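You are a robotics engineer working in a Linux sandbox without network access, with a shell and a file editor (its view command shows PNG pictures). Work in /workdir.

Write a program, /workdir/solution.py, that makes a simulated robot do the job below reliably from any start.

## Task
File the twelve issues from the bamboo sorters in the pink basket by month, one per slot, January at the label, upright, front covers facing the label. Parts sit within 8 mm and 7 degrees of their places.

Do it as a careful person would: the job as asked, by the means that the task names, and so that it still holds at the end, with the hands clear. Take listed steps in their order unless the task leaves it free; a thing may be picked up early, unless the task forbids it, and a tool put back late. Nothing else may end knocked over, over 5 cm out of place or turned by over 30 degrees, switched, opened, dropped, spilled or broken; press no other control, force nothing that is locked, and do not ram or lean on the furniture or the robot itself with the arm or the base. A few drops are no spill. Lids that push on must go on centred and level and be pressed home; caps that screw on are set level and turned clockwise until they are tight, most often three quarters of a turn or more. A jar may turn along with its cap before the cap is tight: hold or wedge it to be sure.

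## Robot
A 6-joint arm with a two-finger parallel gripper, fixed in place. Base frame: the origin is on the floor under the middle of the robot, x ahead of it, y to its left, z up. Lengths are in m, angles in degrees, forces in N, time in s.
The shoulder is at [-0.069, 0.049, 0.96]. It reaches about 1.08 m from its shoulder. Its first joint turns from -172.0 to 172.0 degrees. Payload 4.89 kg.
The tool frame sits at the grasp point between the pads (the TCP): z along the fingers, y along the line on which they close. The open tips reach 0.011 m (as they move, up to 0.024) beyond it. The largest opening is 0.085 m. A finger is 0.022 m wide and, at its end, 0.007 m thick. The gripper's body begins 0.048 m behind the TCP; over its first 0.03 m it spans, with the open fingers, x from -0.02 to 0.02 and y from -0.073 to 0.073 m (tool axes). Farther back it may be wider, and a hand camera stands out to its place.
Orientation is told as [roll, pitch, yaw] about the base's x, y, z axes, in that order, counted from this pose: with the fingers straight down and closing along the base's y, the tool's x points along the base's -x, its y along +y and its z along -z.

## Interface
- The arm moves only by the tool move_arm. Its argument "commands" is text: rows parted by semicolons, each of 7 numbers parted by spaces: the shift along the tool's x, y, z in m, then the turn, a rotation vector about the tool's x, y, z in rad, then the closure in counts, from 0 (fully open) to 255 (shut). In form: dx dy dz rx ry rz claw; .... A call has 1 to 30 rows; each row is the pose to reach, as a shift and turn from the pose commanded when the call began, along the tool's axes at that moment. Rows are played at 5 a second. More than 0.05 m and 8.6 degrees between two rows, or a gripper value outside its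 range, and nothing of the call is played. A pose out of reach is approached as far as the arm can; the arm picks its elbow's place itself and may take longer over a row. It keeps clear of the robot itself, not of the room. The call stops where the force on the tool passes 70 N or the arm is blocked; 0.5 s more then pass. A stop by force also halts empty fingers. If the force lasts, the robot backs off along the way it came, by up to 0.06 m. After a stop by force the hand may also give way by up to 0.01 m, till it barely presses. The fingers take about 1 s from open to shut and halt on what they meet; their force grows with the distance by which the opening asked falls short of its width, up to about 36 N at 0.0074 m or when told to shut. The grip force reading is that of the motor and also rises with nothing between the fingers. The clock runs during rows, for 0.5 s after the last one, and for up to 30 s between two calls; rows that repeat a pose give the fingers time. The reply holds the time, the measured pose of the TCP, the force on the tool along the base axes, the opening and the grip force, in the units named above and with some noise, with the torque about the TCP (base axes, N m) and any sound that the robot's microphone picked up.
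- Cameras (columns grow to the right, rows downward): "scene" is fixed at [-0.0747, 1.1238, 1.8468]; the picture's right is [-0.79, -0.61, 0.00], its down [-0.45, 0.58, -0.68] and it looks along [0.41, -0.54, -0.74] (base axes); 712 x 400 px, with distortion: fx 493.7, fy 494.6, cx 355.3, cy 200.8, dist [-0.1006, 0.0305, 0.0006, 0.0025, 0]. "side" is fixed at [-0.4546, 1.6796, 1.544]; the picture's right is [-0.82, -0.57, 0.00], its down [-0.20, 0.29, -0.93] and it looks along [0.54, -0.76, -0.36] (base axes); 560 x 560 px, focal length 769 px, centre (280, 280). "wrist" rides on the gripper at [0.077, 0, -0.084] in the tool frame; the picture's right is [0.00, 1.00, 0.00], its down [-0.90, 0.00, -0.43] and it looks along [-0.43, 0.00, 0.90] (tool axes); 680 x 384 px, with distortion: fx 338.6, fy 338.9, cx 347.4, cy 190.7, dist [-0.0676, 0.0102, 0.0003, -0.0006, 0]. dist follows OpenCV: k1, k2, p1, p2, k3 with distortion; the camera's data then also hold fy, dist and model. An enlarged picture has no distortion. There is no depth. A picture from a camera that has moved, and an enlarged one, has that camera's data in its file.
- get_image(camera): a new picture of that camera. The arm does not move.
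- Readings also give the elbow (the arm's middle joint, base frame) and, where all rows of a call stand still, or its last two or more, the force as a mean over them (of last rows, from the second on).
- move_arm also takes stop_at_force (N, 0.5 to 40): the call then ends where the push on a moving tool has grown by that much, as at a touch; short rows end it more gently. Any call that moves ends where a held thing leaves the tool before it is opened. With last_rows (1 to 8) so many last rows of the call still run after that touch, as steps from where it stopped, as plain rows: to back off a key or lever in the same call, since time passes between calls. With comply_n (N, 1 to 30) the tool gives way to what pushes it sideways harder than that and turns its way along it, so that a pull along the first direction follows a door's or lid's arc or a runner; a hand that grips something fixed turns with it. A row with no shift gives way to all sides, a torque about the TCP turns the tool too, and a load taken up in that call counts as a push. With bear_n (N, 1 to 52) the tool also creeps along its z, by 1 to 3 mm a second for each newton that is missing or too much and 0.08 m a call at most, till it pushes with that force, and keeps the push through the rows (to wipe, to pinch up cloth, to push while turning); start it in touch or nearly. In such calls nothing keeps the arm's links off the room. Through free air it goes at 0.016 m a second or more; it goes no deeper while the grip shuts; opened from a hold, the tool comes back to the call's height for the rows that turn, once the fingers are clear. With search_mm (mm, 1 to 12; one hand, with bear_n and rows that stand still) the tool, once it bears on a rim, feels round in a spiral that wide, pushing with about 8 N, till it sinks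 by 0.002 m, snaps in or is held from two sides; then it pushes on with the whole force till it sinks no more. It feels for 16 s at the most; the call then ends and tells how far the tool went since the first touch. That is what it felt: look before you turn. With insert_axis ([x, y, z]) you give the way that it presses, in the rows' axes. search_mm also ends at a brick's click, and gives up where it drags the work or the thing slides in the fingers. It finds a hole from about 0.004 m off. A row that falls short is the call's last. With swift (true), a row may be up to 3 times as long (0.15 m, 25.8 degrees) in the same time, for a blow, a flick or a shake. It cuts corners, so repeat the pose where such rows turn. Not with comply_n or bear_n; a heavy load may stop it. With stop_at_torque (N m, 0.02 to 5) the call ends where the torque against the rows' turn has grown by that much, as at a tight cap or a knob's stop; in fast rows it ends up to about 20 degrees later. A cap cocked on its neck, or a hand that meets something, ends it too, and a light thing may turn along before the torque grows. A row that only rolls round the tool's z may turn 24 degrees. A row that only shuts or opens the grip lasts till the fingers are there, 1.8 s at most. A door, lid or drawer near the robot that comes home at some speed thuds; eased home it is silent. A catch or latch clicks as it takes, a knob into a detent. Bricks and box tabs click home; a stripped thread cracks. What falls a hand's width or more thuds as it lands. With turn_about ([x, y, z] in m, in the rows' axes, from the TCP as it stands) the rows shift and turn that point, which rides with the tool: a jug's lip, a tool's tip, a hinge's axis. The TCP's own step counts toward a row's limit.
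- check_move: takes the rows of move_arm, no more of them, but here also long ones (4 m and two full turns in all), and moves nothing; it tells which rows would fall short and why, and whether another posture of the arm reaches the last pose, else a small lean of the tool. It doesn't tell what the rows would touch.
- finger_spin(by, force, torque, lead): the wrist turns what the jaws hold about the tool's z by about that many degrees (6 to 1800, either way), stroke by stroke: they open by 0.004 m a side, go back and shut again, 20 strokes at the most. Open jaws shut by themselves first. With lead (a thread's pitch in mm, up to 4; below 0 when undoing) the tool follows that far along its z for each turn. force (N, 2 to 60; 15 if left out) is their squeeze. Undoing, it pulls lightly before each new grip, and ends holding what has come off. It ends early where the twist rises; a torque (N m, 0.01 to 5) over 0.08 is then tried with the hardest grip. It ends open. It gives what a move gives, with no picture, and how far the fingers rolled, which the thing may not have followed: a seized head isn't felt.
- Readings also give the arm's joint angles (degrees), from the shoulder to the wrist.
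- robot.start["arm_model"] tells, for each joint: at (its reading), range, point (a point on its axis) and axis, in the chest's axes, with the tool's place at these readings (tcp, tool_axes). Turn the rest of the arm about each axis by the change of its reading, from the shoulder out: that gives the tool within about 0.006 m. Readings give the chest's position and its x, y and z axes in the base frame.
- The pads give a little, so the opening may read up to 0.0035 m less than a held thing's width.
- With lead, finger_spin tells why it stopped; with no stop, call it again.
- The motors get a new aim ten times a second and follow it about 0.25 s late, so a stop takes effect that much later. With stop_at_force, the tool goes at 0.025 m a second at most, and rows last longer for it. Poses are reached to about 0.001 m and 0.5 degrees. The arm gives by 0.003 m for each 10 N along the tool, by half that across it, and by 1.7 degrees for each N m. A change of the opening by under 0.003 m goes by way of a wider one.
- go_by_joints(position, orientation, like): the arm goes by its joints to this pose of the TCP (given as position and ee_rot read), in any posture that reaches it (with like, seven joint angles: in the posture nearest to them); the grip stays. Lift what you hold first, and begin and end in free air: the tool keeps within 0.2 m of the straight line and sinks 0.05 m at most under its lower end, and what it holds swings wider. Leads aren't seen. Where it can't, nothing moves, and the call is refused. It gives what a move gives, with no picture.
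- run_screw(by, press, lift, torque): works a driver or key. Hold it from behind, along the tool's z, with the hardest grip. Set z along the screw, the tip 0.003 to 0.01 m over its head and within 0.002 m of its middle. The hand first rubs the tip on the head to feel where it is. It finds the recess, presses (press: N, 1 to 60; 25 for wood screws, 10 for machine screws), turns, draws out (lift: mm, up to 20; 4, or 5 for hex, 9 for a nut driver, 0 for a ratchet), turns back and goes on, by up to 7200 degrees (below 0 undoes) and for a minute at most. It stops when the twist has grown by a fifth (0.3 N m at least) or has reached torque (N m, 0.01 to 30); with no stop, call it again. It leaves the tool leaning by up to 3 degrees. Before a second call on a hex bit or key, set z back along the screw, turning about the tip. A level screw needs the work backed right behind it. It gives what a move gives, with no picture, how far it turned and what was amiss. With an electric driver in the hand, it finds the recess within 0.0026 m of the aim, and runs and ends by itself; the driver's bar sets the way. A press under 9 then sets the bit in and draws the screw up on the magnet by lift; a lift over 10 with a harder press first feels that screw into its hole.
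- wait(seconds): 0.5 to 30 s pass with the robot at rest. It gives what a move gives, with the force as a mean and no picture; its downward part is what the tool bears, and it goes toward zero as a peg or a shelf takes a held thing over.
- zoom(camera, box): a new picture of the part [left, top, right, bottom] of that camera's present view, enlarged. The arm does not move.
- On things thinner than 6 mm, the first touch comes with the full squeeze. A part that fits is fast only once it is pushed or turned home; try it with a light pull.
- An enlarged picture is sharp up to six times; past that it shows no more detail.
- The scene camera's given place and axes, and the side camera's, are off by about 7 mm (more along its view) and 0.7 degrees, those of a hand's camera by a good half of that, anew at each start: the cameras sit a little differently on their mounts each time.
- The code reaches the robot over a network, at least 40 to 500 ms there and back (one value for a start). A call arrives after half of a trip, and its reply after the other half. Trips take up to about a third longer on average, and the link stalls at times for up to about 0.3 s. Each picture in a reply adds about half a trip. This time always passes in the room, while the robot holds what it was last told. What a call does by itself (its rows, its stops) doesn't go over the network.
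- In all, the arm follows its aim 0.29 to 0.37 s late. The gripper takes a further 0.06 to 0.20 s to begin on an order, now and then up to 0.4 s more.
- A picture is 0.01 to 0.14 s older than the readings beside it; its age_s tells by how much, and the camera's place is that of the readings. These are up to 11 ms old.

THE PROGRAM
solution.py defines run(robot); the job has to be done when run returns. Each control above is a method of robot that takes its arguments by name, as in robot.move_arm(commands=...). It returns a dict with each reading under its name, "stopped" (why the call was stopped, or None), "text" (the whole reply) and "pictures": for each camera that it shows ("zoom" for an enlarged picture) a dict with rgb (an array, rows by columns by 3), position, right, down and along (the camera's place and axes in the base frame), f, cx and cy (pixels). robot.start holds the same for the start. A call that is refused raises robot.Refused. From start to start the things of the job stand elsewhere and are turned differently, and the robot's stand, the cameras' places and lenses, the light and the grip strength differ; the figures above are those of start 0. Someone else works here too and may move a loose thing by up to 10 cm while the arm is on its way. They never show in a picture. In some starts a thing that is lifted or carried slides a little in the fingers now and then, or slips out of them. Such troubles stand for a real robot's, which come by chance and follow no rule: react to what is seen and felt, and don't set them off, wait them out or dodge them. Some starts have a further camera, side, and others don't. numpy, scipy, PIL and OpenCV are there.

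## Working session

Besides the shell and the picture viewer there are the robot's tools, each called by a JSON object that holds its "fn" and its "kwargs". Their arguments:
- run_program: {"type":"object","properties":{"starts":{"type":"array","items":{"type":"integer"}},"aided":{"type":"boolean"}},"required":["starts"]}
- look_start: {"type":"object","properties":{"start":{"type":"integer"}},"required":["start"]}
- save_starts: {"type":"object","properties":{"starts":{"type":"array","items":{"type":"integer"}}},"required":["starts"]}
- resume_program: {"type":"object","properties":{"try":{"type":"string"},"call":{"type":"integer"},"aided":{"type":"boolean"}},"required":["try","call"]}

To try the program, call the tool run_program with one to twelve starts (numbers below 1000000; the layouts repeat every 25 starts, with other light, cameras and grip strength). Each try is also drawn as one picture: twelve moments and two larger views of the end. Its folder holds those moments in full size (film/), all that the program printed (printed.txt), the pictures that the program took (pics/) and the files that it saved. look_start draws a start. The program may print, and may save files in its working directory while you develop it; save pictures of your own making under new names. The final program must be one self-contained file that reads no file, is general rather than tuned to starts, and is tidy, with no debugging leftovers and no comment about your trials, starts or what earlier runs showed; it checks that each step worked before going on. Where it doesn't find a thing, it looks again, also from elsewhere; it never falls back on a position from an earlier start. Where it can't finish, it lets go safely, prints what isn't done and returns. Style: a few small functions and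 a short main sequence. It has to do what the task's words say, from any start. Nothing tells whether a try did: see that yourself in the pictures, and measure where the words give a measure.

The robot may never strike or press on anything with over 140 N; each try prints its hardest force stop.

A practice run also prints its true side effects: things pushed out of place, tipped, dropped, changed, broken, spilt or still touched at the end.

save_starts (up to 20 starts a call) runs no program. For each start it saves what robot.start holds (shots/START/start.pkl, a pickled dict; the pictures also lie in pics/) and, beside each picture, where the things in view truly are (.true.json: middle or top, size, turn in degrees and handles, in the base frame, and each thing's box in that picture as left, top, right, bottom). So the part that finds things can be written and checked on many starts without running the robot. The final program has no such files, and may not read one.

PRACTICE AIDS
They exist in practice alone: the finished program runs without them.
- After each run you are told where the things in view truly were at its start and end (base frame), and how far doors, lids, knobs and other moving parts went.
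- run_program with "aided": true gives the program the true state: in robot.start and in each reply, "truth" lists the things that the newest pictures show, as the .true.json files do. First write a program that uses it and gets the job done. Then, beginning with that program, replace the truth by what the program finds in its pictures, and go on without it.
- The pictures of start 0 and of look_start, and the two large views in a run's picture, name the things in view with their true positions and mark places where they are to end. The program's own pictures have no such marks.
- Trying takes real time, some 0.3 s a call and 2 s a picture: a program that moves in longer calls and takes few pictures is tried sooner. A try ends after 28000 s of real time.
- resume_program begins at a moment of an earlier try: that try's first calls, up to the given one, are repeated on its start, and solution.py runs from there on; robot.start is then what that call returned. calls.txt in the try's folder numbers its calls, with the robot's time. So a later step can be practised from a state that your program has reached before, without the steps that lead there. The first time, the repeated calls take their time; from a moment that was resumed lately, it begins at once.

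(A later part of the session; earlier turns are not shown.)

View /workdir/runs/021_start22/film.png

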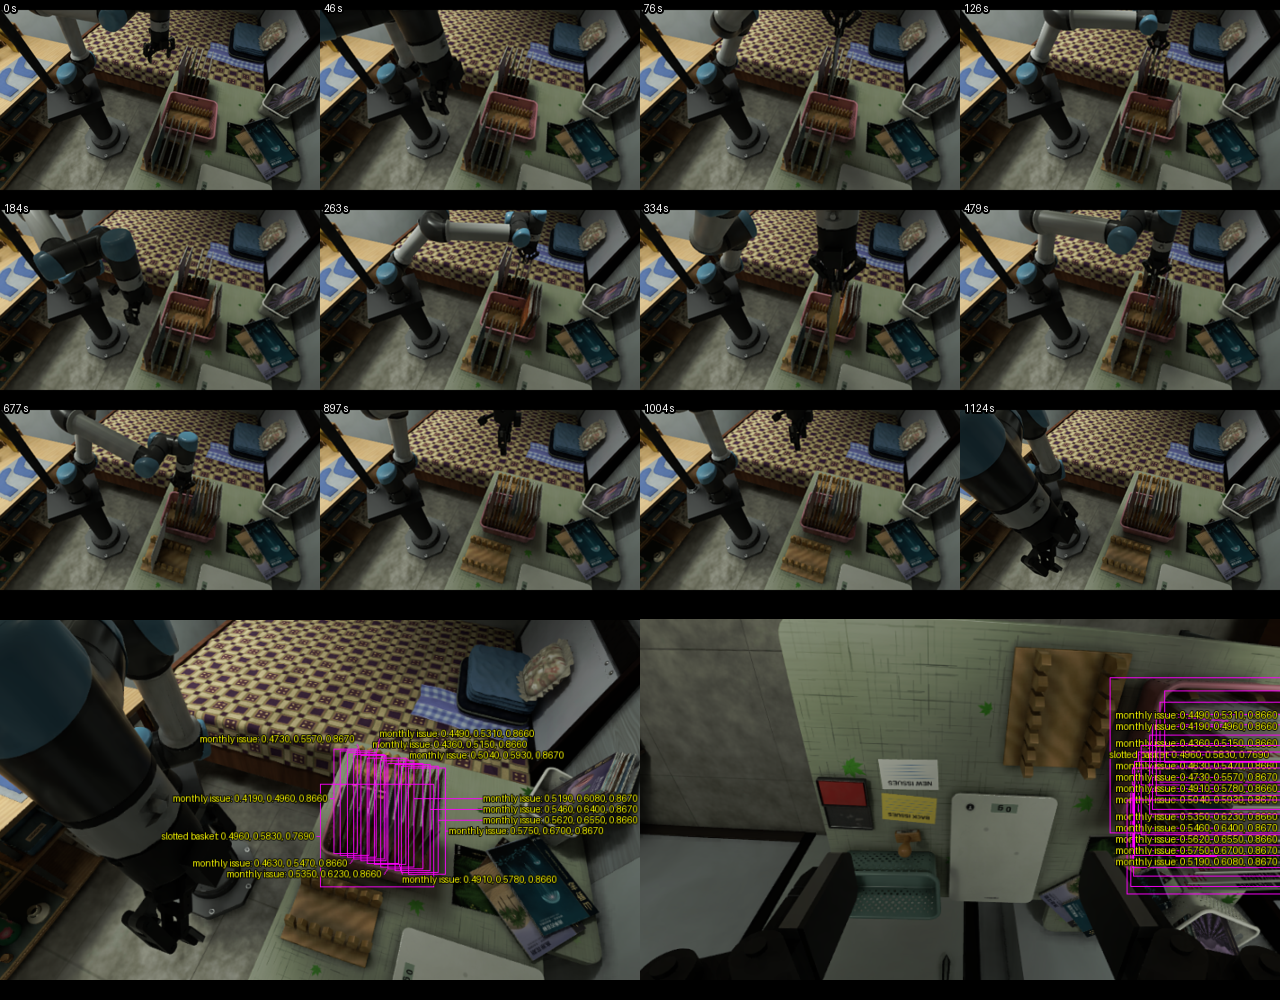

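```bash
cd /workdir && cat solution.py
```

```text
"""File twelve monthly issues from their sorters in the slotted basket, January at the label.

The basket is found by its pink rim, an issue by the month printed under its top edge.
The slots are filled from the far end, so that each issue can be read again where it stands.
"""
import base64
import calendar
import zlib
from collections import namedtuple

import cv2
import numpy as np
from scipy.ndimage import gaussian_filter, gaussian_filter1d, uniform_filter1d
from scipy.optimize import least_squares
from scipy.signal import find_peaks
from scipy.spatial.transform import Rotation

# The robot
UP = np.array([0.0, 0.0, 1.0])
FINGERS_DOWN = np.diag([-1.0, 1.0, -1.0])
ARM_BASE, ARM_LENGTH = np.array([0.06, 0.0, 0.96]), 0.81
WRIST_ASIDE, WRIST_LINK, HAND_LENGTH = 0.134, 0.1, 0.242
UPRIGHT_REACH_LOW, UPRIGHT_REACH_HIGH = 0.865, 0.70
CAMERA, CAMERA_SLANT = np.array([0.077, 0.0, -0.084]), 25.5
MOUNT_SPREAD = np.array([0.006, 0.006, 0.012, 0.012, 0.012, 0.012])
OPEN, WIDE, AJAR, LOOSE, SHUT = 0, 150, 213, 225, 255
COUNTS_PER_M, FINGER_ROOM = 3000, 0.0225

# The things
RIM_Z, RIM_HALF, RIM_CORNER, RIM_WIDTH = 0.818, np.array([0.1355, 0.1565]), 0.03, 0.012
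SLOT_PITCH, TEETH_Z, BASKET_FLOOR_Z, SORTER_FLOOR_Z = 0.021, 0.804, 0.729, 0.732
HEIGHT, THICKNESS = 0.275, 0.005
GRIP_HEIGHT = HEIGHT - 0.004
CLEAR_Z, HOVER_Z, SKIM_Z = 1.055, 0.84, 0.818
MONTHS = range(1, 13)

# Where to search for issues: how far beside and beyond the middle of the basket
SEARCH_PLACES = [(side, depth) for depth in (-0.06, 0.04, -0.14) for side in (0, -0.3, 0.3)]
SEARCH_PLACES += [(-0.45, -0.06), (0.45, -0.06)]

# The top bands of the twelve front and twelve back covers, one bit for each 0.5 x 1 mm
COVER_BANDS = (
    'c-rk-&u<&Y6`t`JS{hz+WE&`GWa}l6e?SH=G|GC3qDU_NBNRAjFFBatMFxa&6bg|KMC9IdV8#9)J!n)KRStG|?ZJRYPyqGjUC?OP(1zPLGy9vA'
    '<pfS6Df>Ryuy$u>mYVnN_ujWOLgz8U#bJa5fB_q!7kUgM2?8(z3g`EIoE$TZ19X54`4hvgyaED_;~2~lwx9hOs}WSqr;f-qLJuXYFskliBeTk<'
    '^Z<RT$7fc-DQY2r#4Ggi@iYvbkiy46a5oGKxJu2|!|?I!u#7X}B%DqnaKaQg38xWG)R^x9KJ49LIA)Luu%|Y*8>1Zl+8Cx-mPsdfh`i4&p!3NY'
    'w&-42Cc`U4Wurpz9Ku#7#-0b~uIJ8qwTK6dd`S+B;?=d2e3p;<aNdUBJc+qc<g40A%;Omhd|(`?@oIE{Veg7}DDVEGl&xdfD;qe2L)6pk6Ou^;'
    '^$76GDVY-S<+WzZ(dcM22J}a_N4LLjum<n)shCbBYcyxxMx5z019rkj4sjZJ{I=0bk?h1p=1h1NXCS*AWT<C5p6LuT;7H~fAIQ&tGRx$$aex!$'
    '5mK$-sq|%56^PZddip%W8;UJ1<%W8i!BKi>d$vb5`V#$d|7a_(DvShSkh{w=%|B@TH$0vkN!IL6ce}gYVF%D1c3GE$*6bUwAKTH$d7YW(OqMlC'
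    '23%au{B5Dmgd1-1*;MV7R7L)Rsz~L(0_(AmhezR}x+#6uL)}!U-iqUOtrnq-|9^}^dj<$>-}Xn|=un9bODnXI!jGuUZeE7kZ1KIO`An3~P)1x('
    '8L2Z!=?u<{i9Y|no9S`rT#u8jh=kTFTvkNqS7*c#n`#WRAVaci>>45ckvg+{@pWe5t!@`R0F>`3!guu?x_{5A26J4R^8m<MeNh=dclfqTg&_=1'
    '{`qh)9eTsJ01r6xa6rB#-x{yzsXFt{er5$-f_~=B8NS&<PMqy|Wf|dSYAxp^a<Uu*{g11AAcEkS9rnspJvZ?xD!%|nqy7lgWrsYq89YM!p=@SG'
    'Fe0NfUdkEtPR=xHx;DGeI`jQ${Y=7>#G7J};o6(p2w9{w48JL`iYX<MPbk^XOW5As&Y-i2H_0Y>hM(aXk^WdZ1I#!#!|`N1-WYG}Gr&%#)*0N}'
    '#9sln$N>o_P;M(^l}i3RDwF*~#nyD|5IPs$;N9Wl;p1J6-#lqZ7vRvCZiSPCGfHV@F=vYXOx)2}`tOJ{c>BU~=FP(DY`oQ1mKEAS`?XH(o{3e)'
    'LcYG<n)9O5y2_IdWcHjztezRW13eDp*gGZLZ8%eK7Lsah*DF+epi8hfL@^lq+AFqEw!^}6zV=^g9@1(^r1O1DPpuBUk^B@!!LRPcGc)D#UG`Tq'
    'A{0~J<=sJdH%|TTZujel&kSyGDyZuOVd6Hc+RQ&qXPn0UMl-_w#{Kwrx_4nYv$&&4RRS{FvpwqRY>}RcpvefFj);6=<qRv^1wi|YbU@H_ZtBTv'
    'i*vKwJ08nJohVz$m`IN^d)~}4>m+}!*0XvwoI2V^rFy)7yqzfMJ?0pgApyVPStvUlP7aQ?z0q5VZBJ^CYxw#_aUgYP3u^}D^d@o7WZp4+xj4gc'
    '{w;n$Sm7;xkyTON%gi@iTe1c#Er|SSP=sg(ilPcCpZOZGrew|?NKIisNK+KgyqIVIAjjMD>*Y19$g~PcnRfh3eXFTB!(+~PF=x&^t2>;1*b(5&'
    'y@jr`O1$^*0nR65W`946GuLkxbjCO><IN}oi+m#cT7$+?gC_5|wxAOzdYh^_r`%~Ozxk49OQE8Ze2MZMDlp@8hi=$`T`qiQ!0K5UwjA|;!8&s?'
    'Ih7T!PbS_(zO>l~Y>aLW?(q)y4!s;_<o5!KI#b}xF8Sbh-J3Z8C~5Xaj=~jNR*QhdV468^obPPF=!L}Ii#_2;xVCR=YeP8PmJs%FcpSb4Ou_>='
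    'D&Po=ie8O~kUJ7W7f=#=p_5#zM$LNvalTWly@*#+Ysq=i_B+4Y1fW(t8Bh18qU(PgkeLx0GwRy{`kOJ_%cQJ>%J^V9(-RthLZ6`D%|VC3C<lmZ'
    'tJmrgR_Q8j8*LJe_%o6XT~C<2(yr7cYISoJ+BhM<tP-zfOA?7HGEqfA2W64~R3L#?BeW6MW0TwDH-v;-`)2)4{aRb!ks+_C=V#Y**VM5Zvdp_C'
    'HH`rYu#bG?f`oC(?jkE1QAQa*G}@>aXsn}k$bARd+z^mo0crsP;zR4e9XPWF=i{--<tta#me!VnD!_bR833MCo|rq-r9SnIzz85YO>{M4$G>Qx'
    'VZb3%A>oc}@Sw$m>()%mG%FEIvs$Y*tIeh6(n``D`C*_z(NZ*z21U{QLAkSK{6tYl0t*6aU^9n3W*zn!{CN!jwn1A6oP(!-J<*9kqWW*CC2$n9'
    'q!w!lkH=8;w5P(1p7ybtyb=;5QH~yy$`p!n3(B}?p)>b{yPzWvpp}8vn#-?h$qMEHD2ofoXE)~8`9~7%TM<-y0ksn0AX`aAWShow5<orVW7iNi'
    'vsFE`T>i?-xY)6RnhGsQXsd0mYFMi+sK9&$H#=O{T(bI6SC~nGRYNOr-9>YCQF?SKsl_U%)=|)H==u!SxG|_CxG|tZx<hx29r6^ja@)%I8G|8?'
    'RQKJEuqqt^-s9;IZBpR{9eUcMuNSl^>b(cXOWk>c(tvK+W#?VSWr(DokzYUQpw9pu_?Lqgb~LIAi}=%4(6(=eKfsM|>~DVkeEAE&=gYqb{K0xD'
    '|C5C6XPC(JTxii;31dwVzq^260dB3{s^4ngZp*sx4%ce43_|H}$#I7-x0l=Hc9!weN0YbsI$sxGtbV@wiNYThx}qUImc30>3C;V>H1eBqQiVx}'
    'fCgq;`_0lJFe8V6Fs(i{Bwx@tq9)*MeSYRU(np?ivVnyeUqKdv7E<1WSeiRxq%MPq{O`8*EOPgQifiAg-vnH%UoWoB^PWbjlVzx!a2?n2n`@7n'
    'k1XhA%mS=OwY6r;cYMcH|KWknbss@B=MI}z)ylfVGTUspUi;KFOOJ~j1(A5n&8)|)T;`^7tbO8=jK7xn%xhO`W(6Wym9EF*6Td>vuKS~xW~M(f'
    '2lL%gw)47Lc!yL*8EM3CTzbJ8T7$-3dS{dw^2=8Ox$00W9h1vNosF&h+Z4$3md;!w$#fG{VNUf9(#HWbKhi&Fp>-U<4Dj5iNWSNcUAbgt-yG($'
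    'd?>RV@;u4%3M#(uDY^@%9nU$35eGv*%fX7|U@PVz=Go6p_1!Jtpz)Njv;2=TE)#3!6vljHtys<G1JDRtYYfk1wy!nD9IEWutZbSKGh09F<=ARV'
    'atiYCYQ!$9T3Z5KSuT#0su0aO(6g#JckqIYG$LKlsHS`gvhO?7<2cBE_LwnCO}ME_hWQqZ&M_Z!HN$3e5u2Z)RJBCP=cSCnSjKsa{{f_7B|8'
)
LEGIBLE = 0.6

Issue = namedtuple('Issue', 'score month front top yaw')


class Trouble(Exception):
    """The job cannot go on."""


# ---------------------------------------------------------------- geometry

def heading(yaw):
    return np.array([np.cos(np.radians(yaw)), np.sin(np.radians(yaw)), 0.0])


def turn(axis, degrees):
    return Rotation.from_rotvec(np.radians(degrees) * np.asarray(axis)).as_matrix()


def unit(vectors):
    return vectors / np.linalg.norm(vectors, axis=-1, keepdims=True)


def at(point, z):
    return np.array([point[0], point[1], z])


def shares(count):
    return np.arange(1, count + 1) / count


def radius(point):
    return np.linalg.norm((point - ARM_BASE)[:2])


def stretch(place, axes):
    """Distance from shoulder to wrist that this pose of the tool needs."""
    wrist = place - HAND_LENGTH * axes[:, 2] - ARM_BASE
    swing = np.arctan2(wrist[1], wrist[0]) - np.arcsin(WRIST_ASIDE / max(np.hypot(*wrist[:2]), WRIST_ASIDE))
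    side = heading(90 + np.degrees(swing))
    return np.linalg.norm(wrist - WRIST_ASIDE * side - WRIST_LINK * unit(np.cross(axes[:, 2], side)))


def within_reach(pivot, offset, axes):
    """The pose at pivot + offset, leant towards the robot about the pivot as far as reach demands."""
    hinge = unit(np.cross(pivot - ARM_BASE, UP))
    for degrees in np.arange(0, 40, 0.2):
        lean = turn(hinge, degrees)
        if stretch(pivot + lean @ offset, lean @ axes) < ARM_LENGTH:
            break
    return pivot + lean @ offset, lean @ axes


def upright(point, yaw, height=0.0, tip=0.0):
    """The pose at a height over the point, with the fingers down but for a tip across the grip."""
    axes = Rotation.from_euler('xz', [-tip, yaw], degrees=True).as_matrix()
    return within_reach(point, axes @ UP * height, axes @ FINGERS_DOWN)


class Basket:
    """The middle of the rim, with the directions along a slot and away from the robot."""

    def __init__(self, x, y, yaw):
        self.middle, self.yaw = np.array([x, y, RIM_Z]), yaw
        self.along, self.away = heading(yaw), heading(yaw + 90)

    def slot(self, number):
        """The middle of a slot's floor, counted from the robot's end."""
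        return at(self.middle + (number - 6.5) * SLOT_PITCH * self.away, BASKET_FLOOR_Z)

    def slot_under(self, top):
        """The number of the slot in which an issue with this top stands, upright or leaning back."""
        return round(((top - self.middle) @ self.away - 0.004) / SLOT_PITCH + 6.5)

    def holds(self, point):
        return np.all(np.abs(np.array([self.along, self.away]) @ (point - self.middle)) < RIM_HALF)


# ---------------------------------------------------------------- arm and camera

class View:
    """A picture, with the shift and turn by which its camera sits off its given place."""

    def __init__(self, picture, mount=np.zeros(6)):
        self.picture, self.mount, self.eye = picture, mount, np.array(picture['position'])
        red, green, blue = np.moveaxis(picture['rgb'].astype(np.float32), 2, 0)
        self.grey = np.sqrt(green + blue)
        self.chroma = red + blue - 2 * green
        share = cv2.blur(self.chroma, (3, 3)) / cv2.blur(red + green + blue + 20, (3, 3))
        self.pink = np.clip((share - 0.04) / 0.06, 0, 1)

    def project(self, points):
        picture = self.picture
        axes = Rotation.from_rotvec(self.mount[3:]).as_matrix() @ [picture[key] for key in ('right', 'down', 'along')]
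        local = (points - self.eye) @ axes.T + self.mount[:3]
        x, y = (np.clip(local[..., k] / np.maximum(local[..., 2], 1e-3), -1.6, 1.6) for k in (0, 1))
        k1, k2, p1, p2, k3 = picture.get('dist', np.zeros(5))
        r = x * x + y * y
        gain = 1 + r * (k1 + r * (k2 + r * k3))
        column = picture['f'] * (x * gain + 2 * p1 * x * y + p2 * (r + 2 * x * x))
        row = picture.get('fy', picture['f']) * (y * gain + 2 * p2 * x * y + p1 * (r + 2 * y * y))
        return np.stack([column + picture['cx'], row + picture['cy']], -1)

    def sample(self, image, points):
        pixels = self.project(points).astype(np.float32).reshape(-1, points.shape[-2], 2)
        values = cv2.remap(image, pixels, None, cv2.INTER_LINEAR, borderMode=cv2.BORDER_REPLICATE)
        return values.reshape(points.shape[:-1])


class Arm:
    """Moves in the base frame. Each move tells whether it ran to its end."""

    def __init__(self, robot):
        self.robot, self.claw, self.mount = robot, OPEN, np.zeros(6)
        self.reply = robot.start
        self.place, self.axes = self.measured()

    def measured(self):
        rotation = Rotation.from_euler('xyz', self.reply['ee_rot'], degrees=True)
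        return np.array(self.reply['position']), rotation.as_matrix() @ FINGERS_DOWN

    def reckon(self, place, axes):
        """Rows count from the commanded pose. The readings scatter about it, so they only correct it slowly."""
        read_place, read_axes = self.measured()
        twist = Rotation.from_matrix(axes.T @ read_axes).as_rotvec(degrees=True)
        self.place = place + 0.25 * np.clip(read_place - place, -0.002, 0.002)
        self.axes = axes @ turn(np.clip(twist, -0.4, 0.4), 0.25)

    def yaw(self):
        _, _, z, w = Rotation.from_matrix(self.axes @ FINGERS_DOWN).as_quat()
        return np.degrees(2 * np.arctan(z / w))

    def foot(self, height=GRIP_HEIGHT):
        return self.place + height * self.axes[:, 2]

    def grips(self, thickness):
        return self.claw == SHUT and abs(self.reply['finger_gap'] - thickness) < 0.003

    def row(self, place, axes):
        step = [*self.axes.T @ (place - self.place), *Rotation.from_matrix(self.axes.T @ axes).as_rotvec()]
        return ' '.join('%.5f' % value for value in step) + ' %d' % self.claw

    def play(self, poses, **options):
        rows = []
        for (start, start_axes), (end, end_axes) in zip([(self.place, self.axes)] + poses, poses):
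            spin = Rotation.from_matrix(start_axes.T @ end_axes).as_rotvec(degrees=True)
            count = int(max(np.linalg.norm(end - start) / 0.04, np.linalg.norm(spin) / 8)) + 1
            rows += [(start + share * (end - start), start_axes @ turn(spin, share)) for share in shares(count)]
        for first in range(0, len(rows), 30):
            part = rows[first:first + 30]
            self.reply = self.robot.move_arm(commands='; '.join(self.row(*pose) for pose in part), **options)
            if self.reply['stopped'] or 'out of reach' in self.reply['text']:
                self.place, self.axes = self.measured()
                return False
            self.reckon(*part[-1])
        return True

    def glide(self, point, yaw, height=0.0, tip=0.0, step=0.02, claw=None, **options):
        """Take the point at that height under the fingers along a straight line."""
        self.claw = claw or self.claw
        start, start_yaw = self.foot(height), self.yaw()
        count = int(max(np.linalg.norm(point - start) / step, abs(yaw - start_yaw) / 7.5)) + 1
        return self.play([upright(start + share * (point - start), start_yaw + share * (yaw - start_yaw), height, tip)
                          for share in shares(count)], **options)

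    def set_claw(self, claw):
        self.claw = claw
        return self.play([(self.place, self.axes)])

    def let_go(self):
        """Open just enough and come straight up, clear of all issues."""
        if self.claw == SHUT:
            self.set_claw(SHUT - COUNTS_PER_M * (self.reply['finger_gap'] + 0.0055))
        if self.place[2] < CLEAR_Z - 0.005:
            self.glide(at(self.place, CLEAR_Z), self.yaw())

    def travel(self, pose, claw):
        self.let_go()
        self.claw = claw
        return self.play([pose])

    def picture(self, camera='wrist'):
        self.set_claw(self.claw)
        return View(self.robot.get_image(camera=camera)['pictures'][camera], self.mount * (camera == 'wrist'))

    def look(self, aim, bearing, back, up):
        """A picture of the aim along that bearing, from so far back and up."""
        axes = turn(UP, bearing) @ FINGERS_DOWN @ turn([0, 1, 0], CAMERA_SLANT - np.degrees(np.arctan2(back, up)))
        self.travel(within_reach(aim, up * UP - back * heading(bearing) - axes @ CAMERA, axes), OPEN)
        return self.picture()


# ---------------------------------------------------------------- finding the basket

def rim_outline(basket):
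    """Points on the rim's outer edge and their outward directions."""
    flat = RIM_HALF - RIM_CORNER
    marks = []
    for quarter, corner in enumerate(flat * [(1, 1), (-1, 1), (-1, -1), (1, -1)]):
        onward, outward = heading(90 * quarter + 180)[:2], heading(90 * quarter + 90)[:2]
        marks += [(corner, heading(90 * quarter + angle)[:2]) for angle in range(0, 90, 15)]
        marks += [(corner + step * onward, outward) for step in np.arange(0, 2 * abs(flat @ onward), 0.007)]
    inner, outward = np.swapaxes(marks, 0, 1) @ [basket.along, basket.away]
    return basket.middle + inner + RIM_CORNER * outward, outward


def rim_marks(view, basket, reach, far_end):
    """Which outline points have an edge of pink within reach, its pixels and its normals."""
    points, outward = rim_outline(basket)
    onward = np.cross(UP, outward)
    offsets = np.arange(-reach - 0.004, reach + 0.004, 0.0005)
    across = points[:, None] + offsets[:, None] * outward[:, None]
    grid = np.array([across + step * onward[:, None] for step in (-0.002, 0, 0.002)])
    chroma, pink = view.sample(view.chroma, grid).mean(0), view.sample(view.pink, grid).mean(0)
    fall = -gaussian_filter1d(chroma, 2, order=1)[:, 8:-8] * (pink[:, :-16] - pink[:, 16:] > 0.5)
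    pixels = view.project(points + offsets[8 + np.argmax(fall, 1), None] * outward)
    normals = unit(view.project(points + 0.001 * onward) - view.project(points)) @ [[0, 1], [-1, 0]]
< truncated lines 292-400 >
...e_yaws(view, aim, yaw):
    """The directions in which the clearest straight edges run near the aim."""
    yaws = yaw + np.arange(-35, 35, 0.5)
    sides, depths = np.arange(-0.11, 0.11, 0.003)[:, None], np.arange(-0.07, 0.07, 0.001)[:, None, None]
    profiles = [view.sample(view.grey, aim + sides * heading(y) + depths * heading(y + 90)).mean(1) for y in yaws]
    clarity = np.diff(profiles).var(1)
    peaks = find_peaks(clarity, distance=8)[0]
    return yaws[peaks[np.argsort(-clarity[peaks])[:3]]]


def match_covers(view, aim, yaw):
    """For each cover, its best match on the upright planes of that yaw whose top is level with the aim."""
    patterns = cover_patterns()
    _, height, width = patterns.shape
    along, across = heading(yaw), heading(yaw + 90)
    drop = view.eye[2] - aim[2]
    depths = np.arange(0.25 * drop, 1.2 * drop, 0.001) + (view.eye - aim) @ across
    sides, rows = np.arange(-256, 256) * 0.001, (np.arange(height) + 0.5) * 0.001
    grid = aim + depths[:, None, None, None] * across - rows[:, None, None] * UP + sides[:, None] * along
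    bands = strokes(view.sample(view.grey, grid))
    spectra = np.einsum('drf,prf->pdf', np.fft.rfft(bands), np.fft.rfft(patterns, len(sides)).conj(), optimize=True)
    contrast = uniform_filter1d((bands ** 2).mean(1), width)[:, width // 2:-(width // 2)] + 0.05 ** 2
    for index, scores in enumerate(np.fft.irfft(spectra)[..., :1 - width] / np.sqrt(contrast * height * width)):
        depth, side = np.unravel_index(np.argmax(scores), scores.shape)
        top = aim + (depths[depth] + THICKNESS / 2) * across + sides[side + width // 2] * along
        yield Issue(scores.max(), index % 12 + 1, index < 12, top, yaw)


def read_issues(view, aim, yaw):
    """The issues that can be read in the picture, by month. Of rival readings the better one stands."""
    found = {}
    matches = [issue for edge in (yaw, *edge_yaws(view, aim, yaw)) for issue in match_covers(view, aim, edge)]
    for step in (1.2, 0.6):
        best = max(matches, key=lambda match: match.score)
        matches += [issue for edge in (best.yaw - step, best.yaw + step) for issue in match_covers(view, aim, edge)]
    for issue in sorted(matches, key=lambda match: -match.score):
        rivals = [other for other in found.values() if np.linalg.norm(issue.top - other.top) < 0.15
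                  and abs((issue.top - other.top) @ heading(other.yaw + 90)) < 0.007]
        if issue.score > LEGIBLE and issue.month not in found and not rivals:
            found[issue.month] = issue
    return found


class Desk:
    """What is known of the basket and the issues, kept up to date by looking."""

    def __init__(self, arm):
        self.arm, self.seen, self.drawn = arm, {}, 0.0
        self.basket = find_basket(arm)
        self.label_near = label_is_near(arm, self.basket)

    def slot_number(self, month):
        return month if self.label_near else 13 - month

    def slot(self, month):
        return self.basket.slot(self.slot_number(month))

    def in_basket(self):
        return [issue for issue in self.seen.values() if self.basket.holds(issue.top)]

    def is_filed(self, issue, shift=0.0045, lean=0.006):
        """Whether it faces the label from its slot, shifted along it and leaning to the robot no more than that."""
        offset = issue.top - self.slot(issue.month)
        return (issue.front == self.label_near and abs(issue.yaw - self.basket.yaw) < 5
                and abs(offset @ self.basket.along) < shift and -lean < offset @ self.basket.away < 0.014)

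    def grip_yaw(self, issue):
        """The hand's yaw for a grip that brings the front cover to the label once the hand is square to the basket."""
        return issue.yaw + (0 if issue.front == self.label_near else 180)

    def sidestep(self, issue):
        """How far the hand has to keep to one side of the issue for the fingers to clear its neighbours."""
        offsets = [other.top - issue.top for other in self.seen.values() if other.month != issue.month]
        gaps = [offset @ heading(issue.yaw + 90) for offset in offsets if np.linalg.norm(offset) < 0.05]
        least = max([gap + FINGER_ROOM for gap in gaps if gap < 0] + [-0.02])
        most = min([gap - FINGER_ROOM for gap in gaps if gap > 0] + [0.02])
        return np.clip(np.clip(0, least, most) if least < most else (least + most) / 2, -0.008, 0.008)

    def in_the_way(self, month, number):
        """The other months that stand from that slot to this month's own."""
        first, last = sorted((number, self.slot_number(month)))
        return [other.month for other in self.in_basket()
                if other.month != month and first <= self.basket.slot_under(other.top) <= last]

    def way_in(self, month):
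        """The slot over which to come down: its own, or a free one before it that the upright hand reaches."""
        own = self.slot_number(month)
        near = next((k for k in range(own, 1, -1) if radius(self.basket.slot(k)) < UPRIGHT_REACH_HIGH), 1)
        return own if self.in_the_way(month, near) else near

    def note_basket(self, basket):
        for issue in self.in_basket():
            self.seen[issue.month] = issue._replace(top=issue.top + basket.middle - self.basket.middle)
        self.basket = basket

    def look_at_basket(self):
        basket = self.basket
        for back in (0.18, 0.18, 0.14, 0.21):
            basket, sure = locate_basket(self.arm.look(basket.middle, basket.yaw + 90, back, 0.5), basket)
            if sure:
                return self.note_basket(basket)
        raise Trouble('the basket went out of sight')

    def glance_at_basket(self):
        """See past the held issue whether the basket has been moved."""
        basket, sure = locate_basket(self.arm.picture(), self.basket)
        moved = np.linalg.norm(basket.middle - self.basket.middle) > 0.007 or abs(basket.yaw - self.basket.yaw) > 2
        if sure and moved:
            self.note_basket(basket)

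    def read(self, point, yaw, back, up):
        aim = at(point, HEIGHT + (BASKET_FLOOR_Z if self.basket.holds(point) else SORTER_FLOOR_Z))
        found = read_issues(self.arm.look(aim, yaw + 90, back, up), aim, yaw)
        self.seen.update(found)
        return found

    def read_closely(self, month):
        """Read the issue anew where it was last seen, from two angles if need be."""
        if month not in self.seen:
            return None
        guess = self.seen.pop(month)
        for back in (0.125, 0.085):
            issue = self.read(guess.top, guess.yaw, back, 0.19).get(month)
            if issue and np.linalg.norm(issue.top - guess.top) < 0.03:
                return issue
            guess = self.seen.pop(month, guess)
        return None

    def find(self, month):
        """Read the issue where it was last seen; failing that, search beside and in the basket."""
        basket = self.basket
        for side, depth in SEARCH_PLACES:
            issue = self.read_closely(month)
            if issue:
                return issue
            self.read(basket.middle + side * basket.along + depth * basket.away, basket.yaw, 0.22, 0.32)
        return self.read_closely(month)

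    def misplaced(self):
        """The months that are not seen in their slots, neither by a look along the basket nor by a closer one."""
        def in_place(issue):
            return issue and self.is_filed(issue, shift=0.007, lean=0.011)

        self.look_at_basket()
        readings = [self.read(self.basket.slot(number), self.basket.yaw, 0.11, 0.22) for number in (10, 6, 2)]
        doubtful = [month for month in MONTHS if not any(in_place(found.get(month)) for found in readings)]
        return {month for month in doubtful if not in_place(self.find(month))}


# ---------------------------------------------------------------- handling

def draw_basket(arm, desk, distance):
    """Slide the basket so much nearer by its near rim, and see how far it came."""
    desk.look_at_basket()
    basket = desk.basket
    rim = basket.middle - (RIM_HALF[1] - RIM_WIDTH / 2) * basket.away + 0.002 * UP
    gripped = (arm.travel(upright(at(rim, CLEAR_Z), basket.yaw), WIDE) and arm.glide(rim, basket.yaw, stop_at_force=6)
               and arm.set_claw(SHUT) and arm.grips(RIM_WIDTH))
    if gripped:
        arm.glide(rim - distance * basket.away, basket.yaw, step=0.008)
    desk.look_at_basket()
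    desk.drawn += gripped * (basket.middle - desk.basket.middle) @ basket.away


def bring_in_reach(arm, desk, number):
    """Have the basket nearer if the slot lies beyond the reach of the upright hand, and back in its place if not."""
    for _ in range(4):
        excess = radius(desk.basket.slot(number) + desk.drawn * desk.basket.away) - UPRIGHT_REACH_LOW
        distance = max(0.0, excess + 0.012 - desk.drawn) if excess > 0 else -desk.drawn
        if abs(distance) > 0.008:
            draw_basket(arm, desk, distance)


def grasp(arm, desk, issue, nudge):
    """Grip the middle of the top edge.

    The thin fingertips go in first and take the issue aside, to make room for the thicker part behind them.
    """
    yaw = desk.grip_yaw(issue)
    aside = (desk.sidestep(issue) + nudge) * heading(issue.yaw + 90)
    entry, grip = issue.top + 0.35 * aside, issue.top + aside
    return (arm.travel(upright(entry + 0.042 * UP, yaw), AJAR)
            and arm.glide(entry + 0.020 * UP, yaw, stop_at_force=5)
            and arm.glide(grip + 0.020 * UP, yaw, claw=LOOSE, stop_at_force=5)
            and arm.glide(grip - HEIGHT * UP, yaw, GRIP_HEIGHT, stop_at_force=5)
            and arm.set_claw(SHUT) and arm.grips(THICKNESS))


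def carry(arm, point, z, yaw, tip=0.0, **options):
    """Take the foot of the issue to that height over the point, if it is still in the hand."""
    return arm.grips(THICKNESS) and arm.glide(at(point, z), yaw, GRIP_HEIGHT, tip, **options)


def lift(arm, z):
    return carry(arm, arm.foot(), z, arm.yaw())


def lower(arm, floor, yaw, tip=0.0):
    """Feel the held issue down into a slot, trying a little to either side where it sticks."""
    for nudge in (0, 0.004, -0.004, 0.008, -0.008):
        aim = floor + nudge * heading(yaw + 90)
        if carry(arm, aim, min(arm.foot()[2], HOVER_Z), yaw, tip, stop_at_force=6):
            carry(arm, aim, floor[2], yaw, tip, stop_at_force=8)
        if arm.foot()[2] < TEETH_Z - 0.03:
            return arm.grips(THICKNESS)
        if arm.foot()[2] > HOVER_Z + 0.01 or not lift(arm, HOVER_Z):
            break
        arm.place, arm.axes = arm.measured()
    return False


def bring_over(arm, desk, month):
    """Lift the issue over the others, and come down over a slot once the basket has been seen from there."""
    number = desk.way_in(month)
    if not (lift(arm, CLEAR_Z) and carry(arm, desk.basket.slot(number), CLEAR_Z, desk.basket.yaw)):
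        return False
    desk.glance_at_basket()
    return (carry(arm, desk.basket.slot(number), CLEAR_Z, desk.basket.yaw)
            and carry(arm, desk.basket.slot(number), HOVER_Z, desk.basket.yaw, stop_at_force=6))


def skim(arm, desk, month):
    """Move on to the issue's own slot close over the teeth, or higher if it brushes them."""
    for z in (SKIM_Z, HOVER_Z):
        if lift(arm, z):
            desk.glance_at_basket()
            if carry(arm, desk.slot(month), z, desk.basket.yaw, stop_at_force=3):
                return True
    return False


def seat(arm, desk, month):
    """Go in tipped clear of the issue behind, straighten up, and set the issue down."""
    slot, yaw = desk.slot(month), desk.basket.yaw
    if not lower(arm, slot, yaw, tip=-1.2):
        return False
    carry(arm, slot, arm.foot()[2], yaw, tip=0.7)
    carry(arm, slot, slot[2], yaw, tip=0.7, stop_at_force=8)
    return True


def put_in_slot(arm, desk, issue):
    """Take the held issue to its slot by the shortest way that is free."""
    month, basket = issue.month, desk.basket
    if desk.is_filed(issue, shift=0.03):
        return lift(arm, BASKET_FLOOR_Z + 0.005) and seat(arm, desk, month)
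    near = (basket.holds(issue.top) and issue.front == desk.label_near
            and not desk.in_the_way(month, basket.slot_under(issue.top)))
    return (near or bring_over(arm, desk, month)) and skim(arm, desk, month) and seat(arm, desk, month)


def put_back(arm, desk, issue):
    """Return the held issue to where it was taken from."""
    yaw = desk.grip_yaw(issue)
    return lift(arm, CLEAR_Z) and carry(arm, issue.top, CLEAR_Z, yaw) and lower(arm, issue.top - HEIGHT * UP, yaw)


def move_issue(arm, desk, issue):
    """Take the gripped issue to its slot and note where to look for it. Returns False if it had to go back."""
    name = calendar.month_name[issue.month]
    seated = put_in_slot(arm, desk, issue)
    if not arm.grips(THICKNESS):
        print(name, 'slipped out of the fingers.')
    elif not seated:
        print(name, 'did not go in and is taken back.')
        put_back(arm, desk, issue)
        return False
    yaw = desk.basket.yaw if desk.basket.holds(arm.foot()) else issue.yaw
    desk.seen[issue.month] = issue._replace(top=arm.foot() + HEIGHT * UP, yaw=yaw)
    return True


def file_issue(arm, desk, month, make_room=True):
    """Move the issue, and before it any other that has its slot, till it is seen to stand there."""
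    missed = refused = 0
    for _ in range(12):
        issue = desk.find(month)
        if not issue or desk.is_filed(issue) or refused == 2:
            return issue and desk.is_filed(issue)
        intruders = desk.in_the_way(month, desk.slot_number(month))
        if intruders:
            if not (make_room and file_issue(arm, desk, intruders[0], make_room=False)):
                break
        elif grasp(arm, desk, issue, nudge=(0, -0.005, 0.005)[missed % 3]):
            missed = 0
            refused += not move_issue(arm, desk, issue)
        else:
            missed += 1
            print(calendar.month_name[month], 'was not gripped.')
        desk.look_at_basket()
    return False


def file_all(arm, desk, left):
    """File these months from the far end on, striking each off. One that fails would stand in the way of the rest."""
    for month in sorted(left, key=desk.slot_number, reverse=True):
        bring_in_reach(arm, desk, desk.slot_number(month))
        if not file_issue(arm, desk, month):
            return
        left.remove(month)


def run(robot):
    arm, left = Arm(robot), set(MONTHS)
    try:
        desk = Desk(arm)
        for _ in range(3):
            file_all(arm, desk, left)
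            bring_in_reach(arm, desk, 1)
            if left:
                break
            left = desk.misplaced()
            if not left:
                break
    except (Trouble, robot.Refused) as reason:
        print('Stopped:', reason)
    arm.let_go()
    names = ', '.join(calendar.month_name[month] for month in sorted(left))
    print('Not filed: ' + names if left else 'All twelve are filed.')
```

```bash
cd /workdir && cat runs/021_start22/printed.txt; ls runs/021_start22 runs/021_start22/pics | head -150; tail -60 runs/021_start22/calls.txt | cut -c1-200
```

```text
Not filed: May
runs/021_start22:
calls.txt
film
film.png
pics
printed.txt
solution.py

runs/021_start22/pics:
000_scene.json
000_scene.png
000_side.json
000_side.png
000_wrist.json
000_wrist.png
002_scene.json
002_scene.png
005_wrist.json
005_wrist.png
009_wrist.json
009_wrist.png
012_wrist.json
012_wrist.png
016_wrist.json
016_wrist.png
020_wrist.json
020_wrist.png
024_wrist.json
024_wrist.png
028_wrist.json
028_wrist.png
032_wrist.json
032_wrist.png
036_wrist.json
036_wrist.png
048_wrist.json
048_wrist.png
054_wrist.json
054_wrist.png
067_wrist.json
067_wrist.png
070_wrist.json
070_wrist.png
074_wrist.json
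074_wrist.png
085_wrist.json
085_wrist.png
092_wrist.json
092_wrist.png
104_wrist.json
104_wrist.png
107_wrist.json
107_wrist.png
111_wrist.json
111_wrist.png
122_wrist.json
122_wrist.png
128_wrist.json
128_wrist.png
139_wrist.json
139_wrist.png
142_wrist.json
142_wrist.png
146_wrist.json
146_wrist.png
156_wrist.json
156_wrist.png
162_wrist.json
162_wrist.png
173_wrist.json
173_wrist.png
176_wrist.json
176_wrist.png
180_wrist.json
180_wrist.png
190_wrist.json
190_wrist.png
195_wrist.json
195_wrist.png
206_wrist.json
206_wrist.png
209_wrist.json
209_wrist.png
213_wrist.json
213_wrist.png
223_wrist.json
223_wrist.png
228_wrist.json
228_wrist.png
239_wrist.json
239_wrist.png
242_wrist.json
242_wrist.png
245_wrist.json
245_wrist.png
255_wrist.json
255_wrist.png
261_wrist.json
261_wrist.png
271_wrist.json
271_wrist.png
274_wrist.json
274_wrist.png
278_wrist.json
278_wrist.png
287_wrist.json
287_wrist.png
293_wrist.json
293_wrist.png
303_wrist.json
303_wrist.png
306_wrist.json
306_wrist.png
310_wrist.json
310_wrist.png
319_wrist.json
319_wrist.png
325_wrist.json
325_wrist.png
335_wrist.json
335_wrist.png
338_wrist.json
338_wrist.png
341_wrist.json
341_wrist.png
351_wrist.json
351_wrist.png
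356_wrist.json
356_wrist.png
367_wrist.json
367_wrist.png
370_wrist.json
370_wrist.png
373_wrist.json
373_wrist.png
383_wrist.json
383_wrist.png
388_wrist.json
388_wrist.png
398_wrist.json
398_wrist.png
401_wrist.json
401_wrist.png
405_wrist.json
405_wrist.png
414_wrist.json
414_wrist.png
419_wrist.json
419_wrist.png
430_wrist.json
412 884.8 s move_arm
413 885.7 s move_arm
414 885.7 s get_image
415 897.3 s move_arm
416 898.2 s move_arm
417 898.3 s get_image
418 910.1 s move_arm
419 911.1 s move_arm
420 911.2 s get_image
421 924.3 s move_arm
422 925.1 s move_arm
423 925.2 s get_image
424 937.3 s move_arm
425 938.2 s move_arm
426 938.2 s get_image
427 949.5 s move_arm
428 950.3 s move_arm
429 950.4 s get_image
430 963.4 s move_arm
431 964.2 s move_arm
432 964.3 s get_image
433 978.2 s move_arm
434 979.9 s move_arm
435 979.9 s get_image
436 992.8 s move_arm
437 993.7 s move_arm
438 993.8 s get_image
439 1003.8 s move_arm
440 1004.6 s move_arm
441 1004.7 s get_image
442 1015.6 s move_arm
443 1016.5 s move_arm
444 1016.5 s get_image
445 1029.4 s move_arm
446 1030.2 s move_arm
447 1030.3 s get_image
448 1039.6 s move_arm
449 1040.4 s move_arm
450 1040.6 s get_image
451 1051.3 s move_arm
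452 1053.2 s move_arm
453 1053.3 s get_image
454 1063.3 s move_arm
455 1064.2 s move_arm
456 1064.2 s get_image
457 1072.7 s move_arm
458 1073.5 s move_arm
459 1073.6 s get_image
460 1085.0 s move_arm
461 1085.8 s move_arm
462 1085.9 s get_image
463 1097.8 s move_arm
464 1098.6 s move_arm
465 1098.7 s get_image
466 1110.2 s move_arm
467 1111.9 s move_arm
468 1112.0 s get_image
469 1123.5 s move_arm
470 1124.4 s move_arm
471 1124.5 s get_image
```

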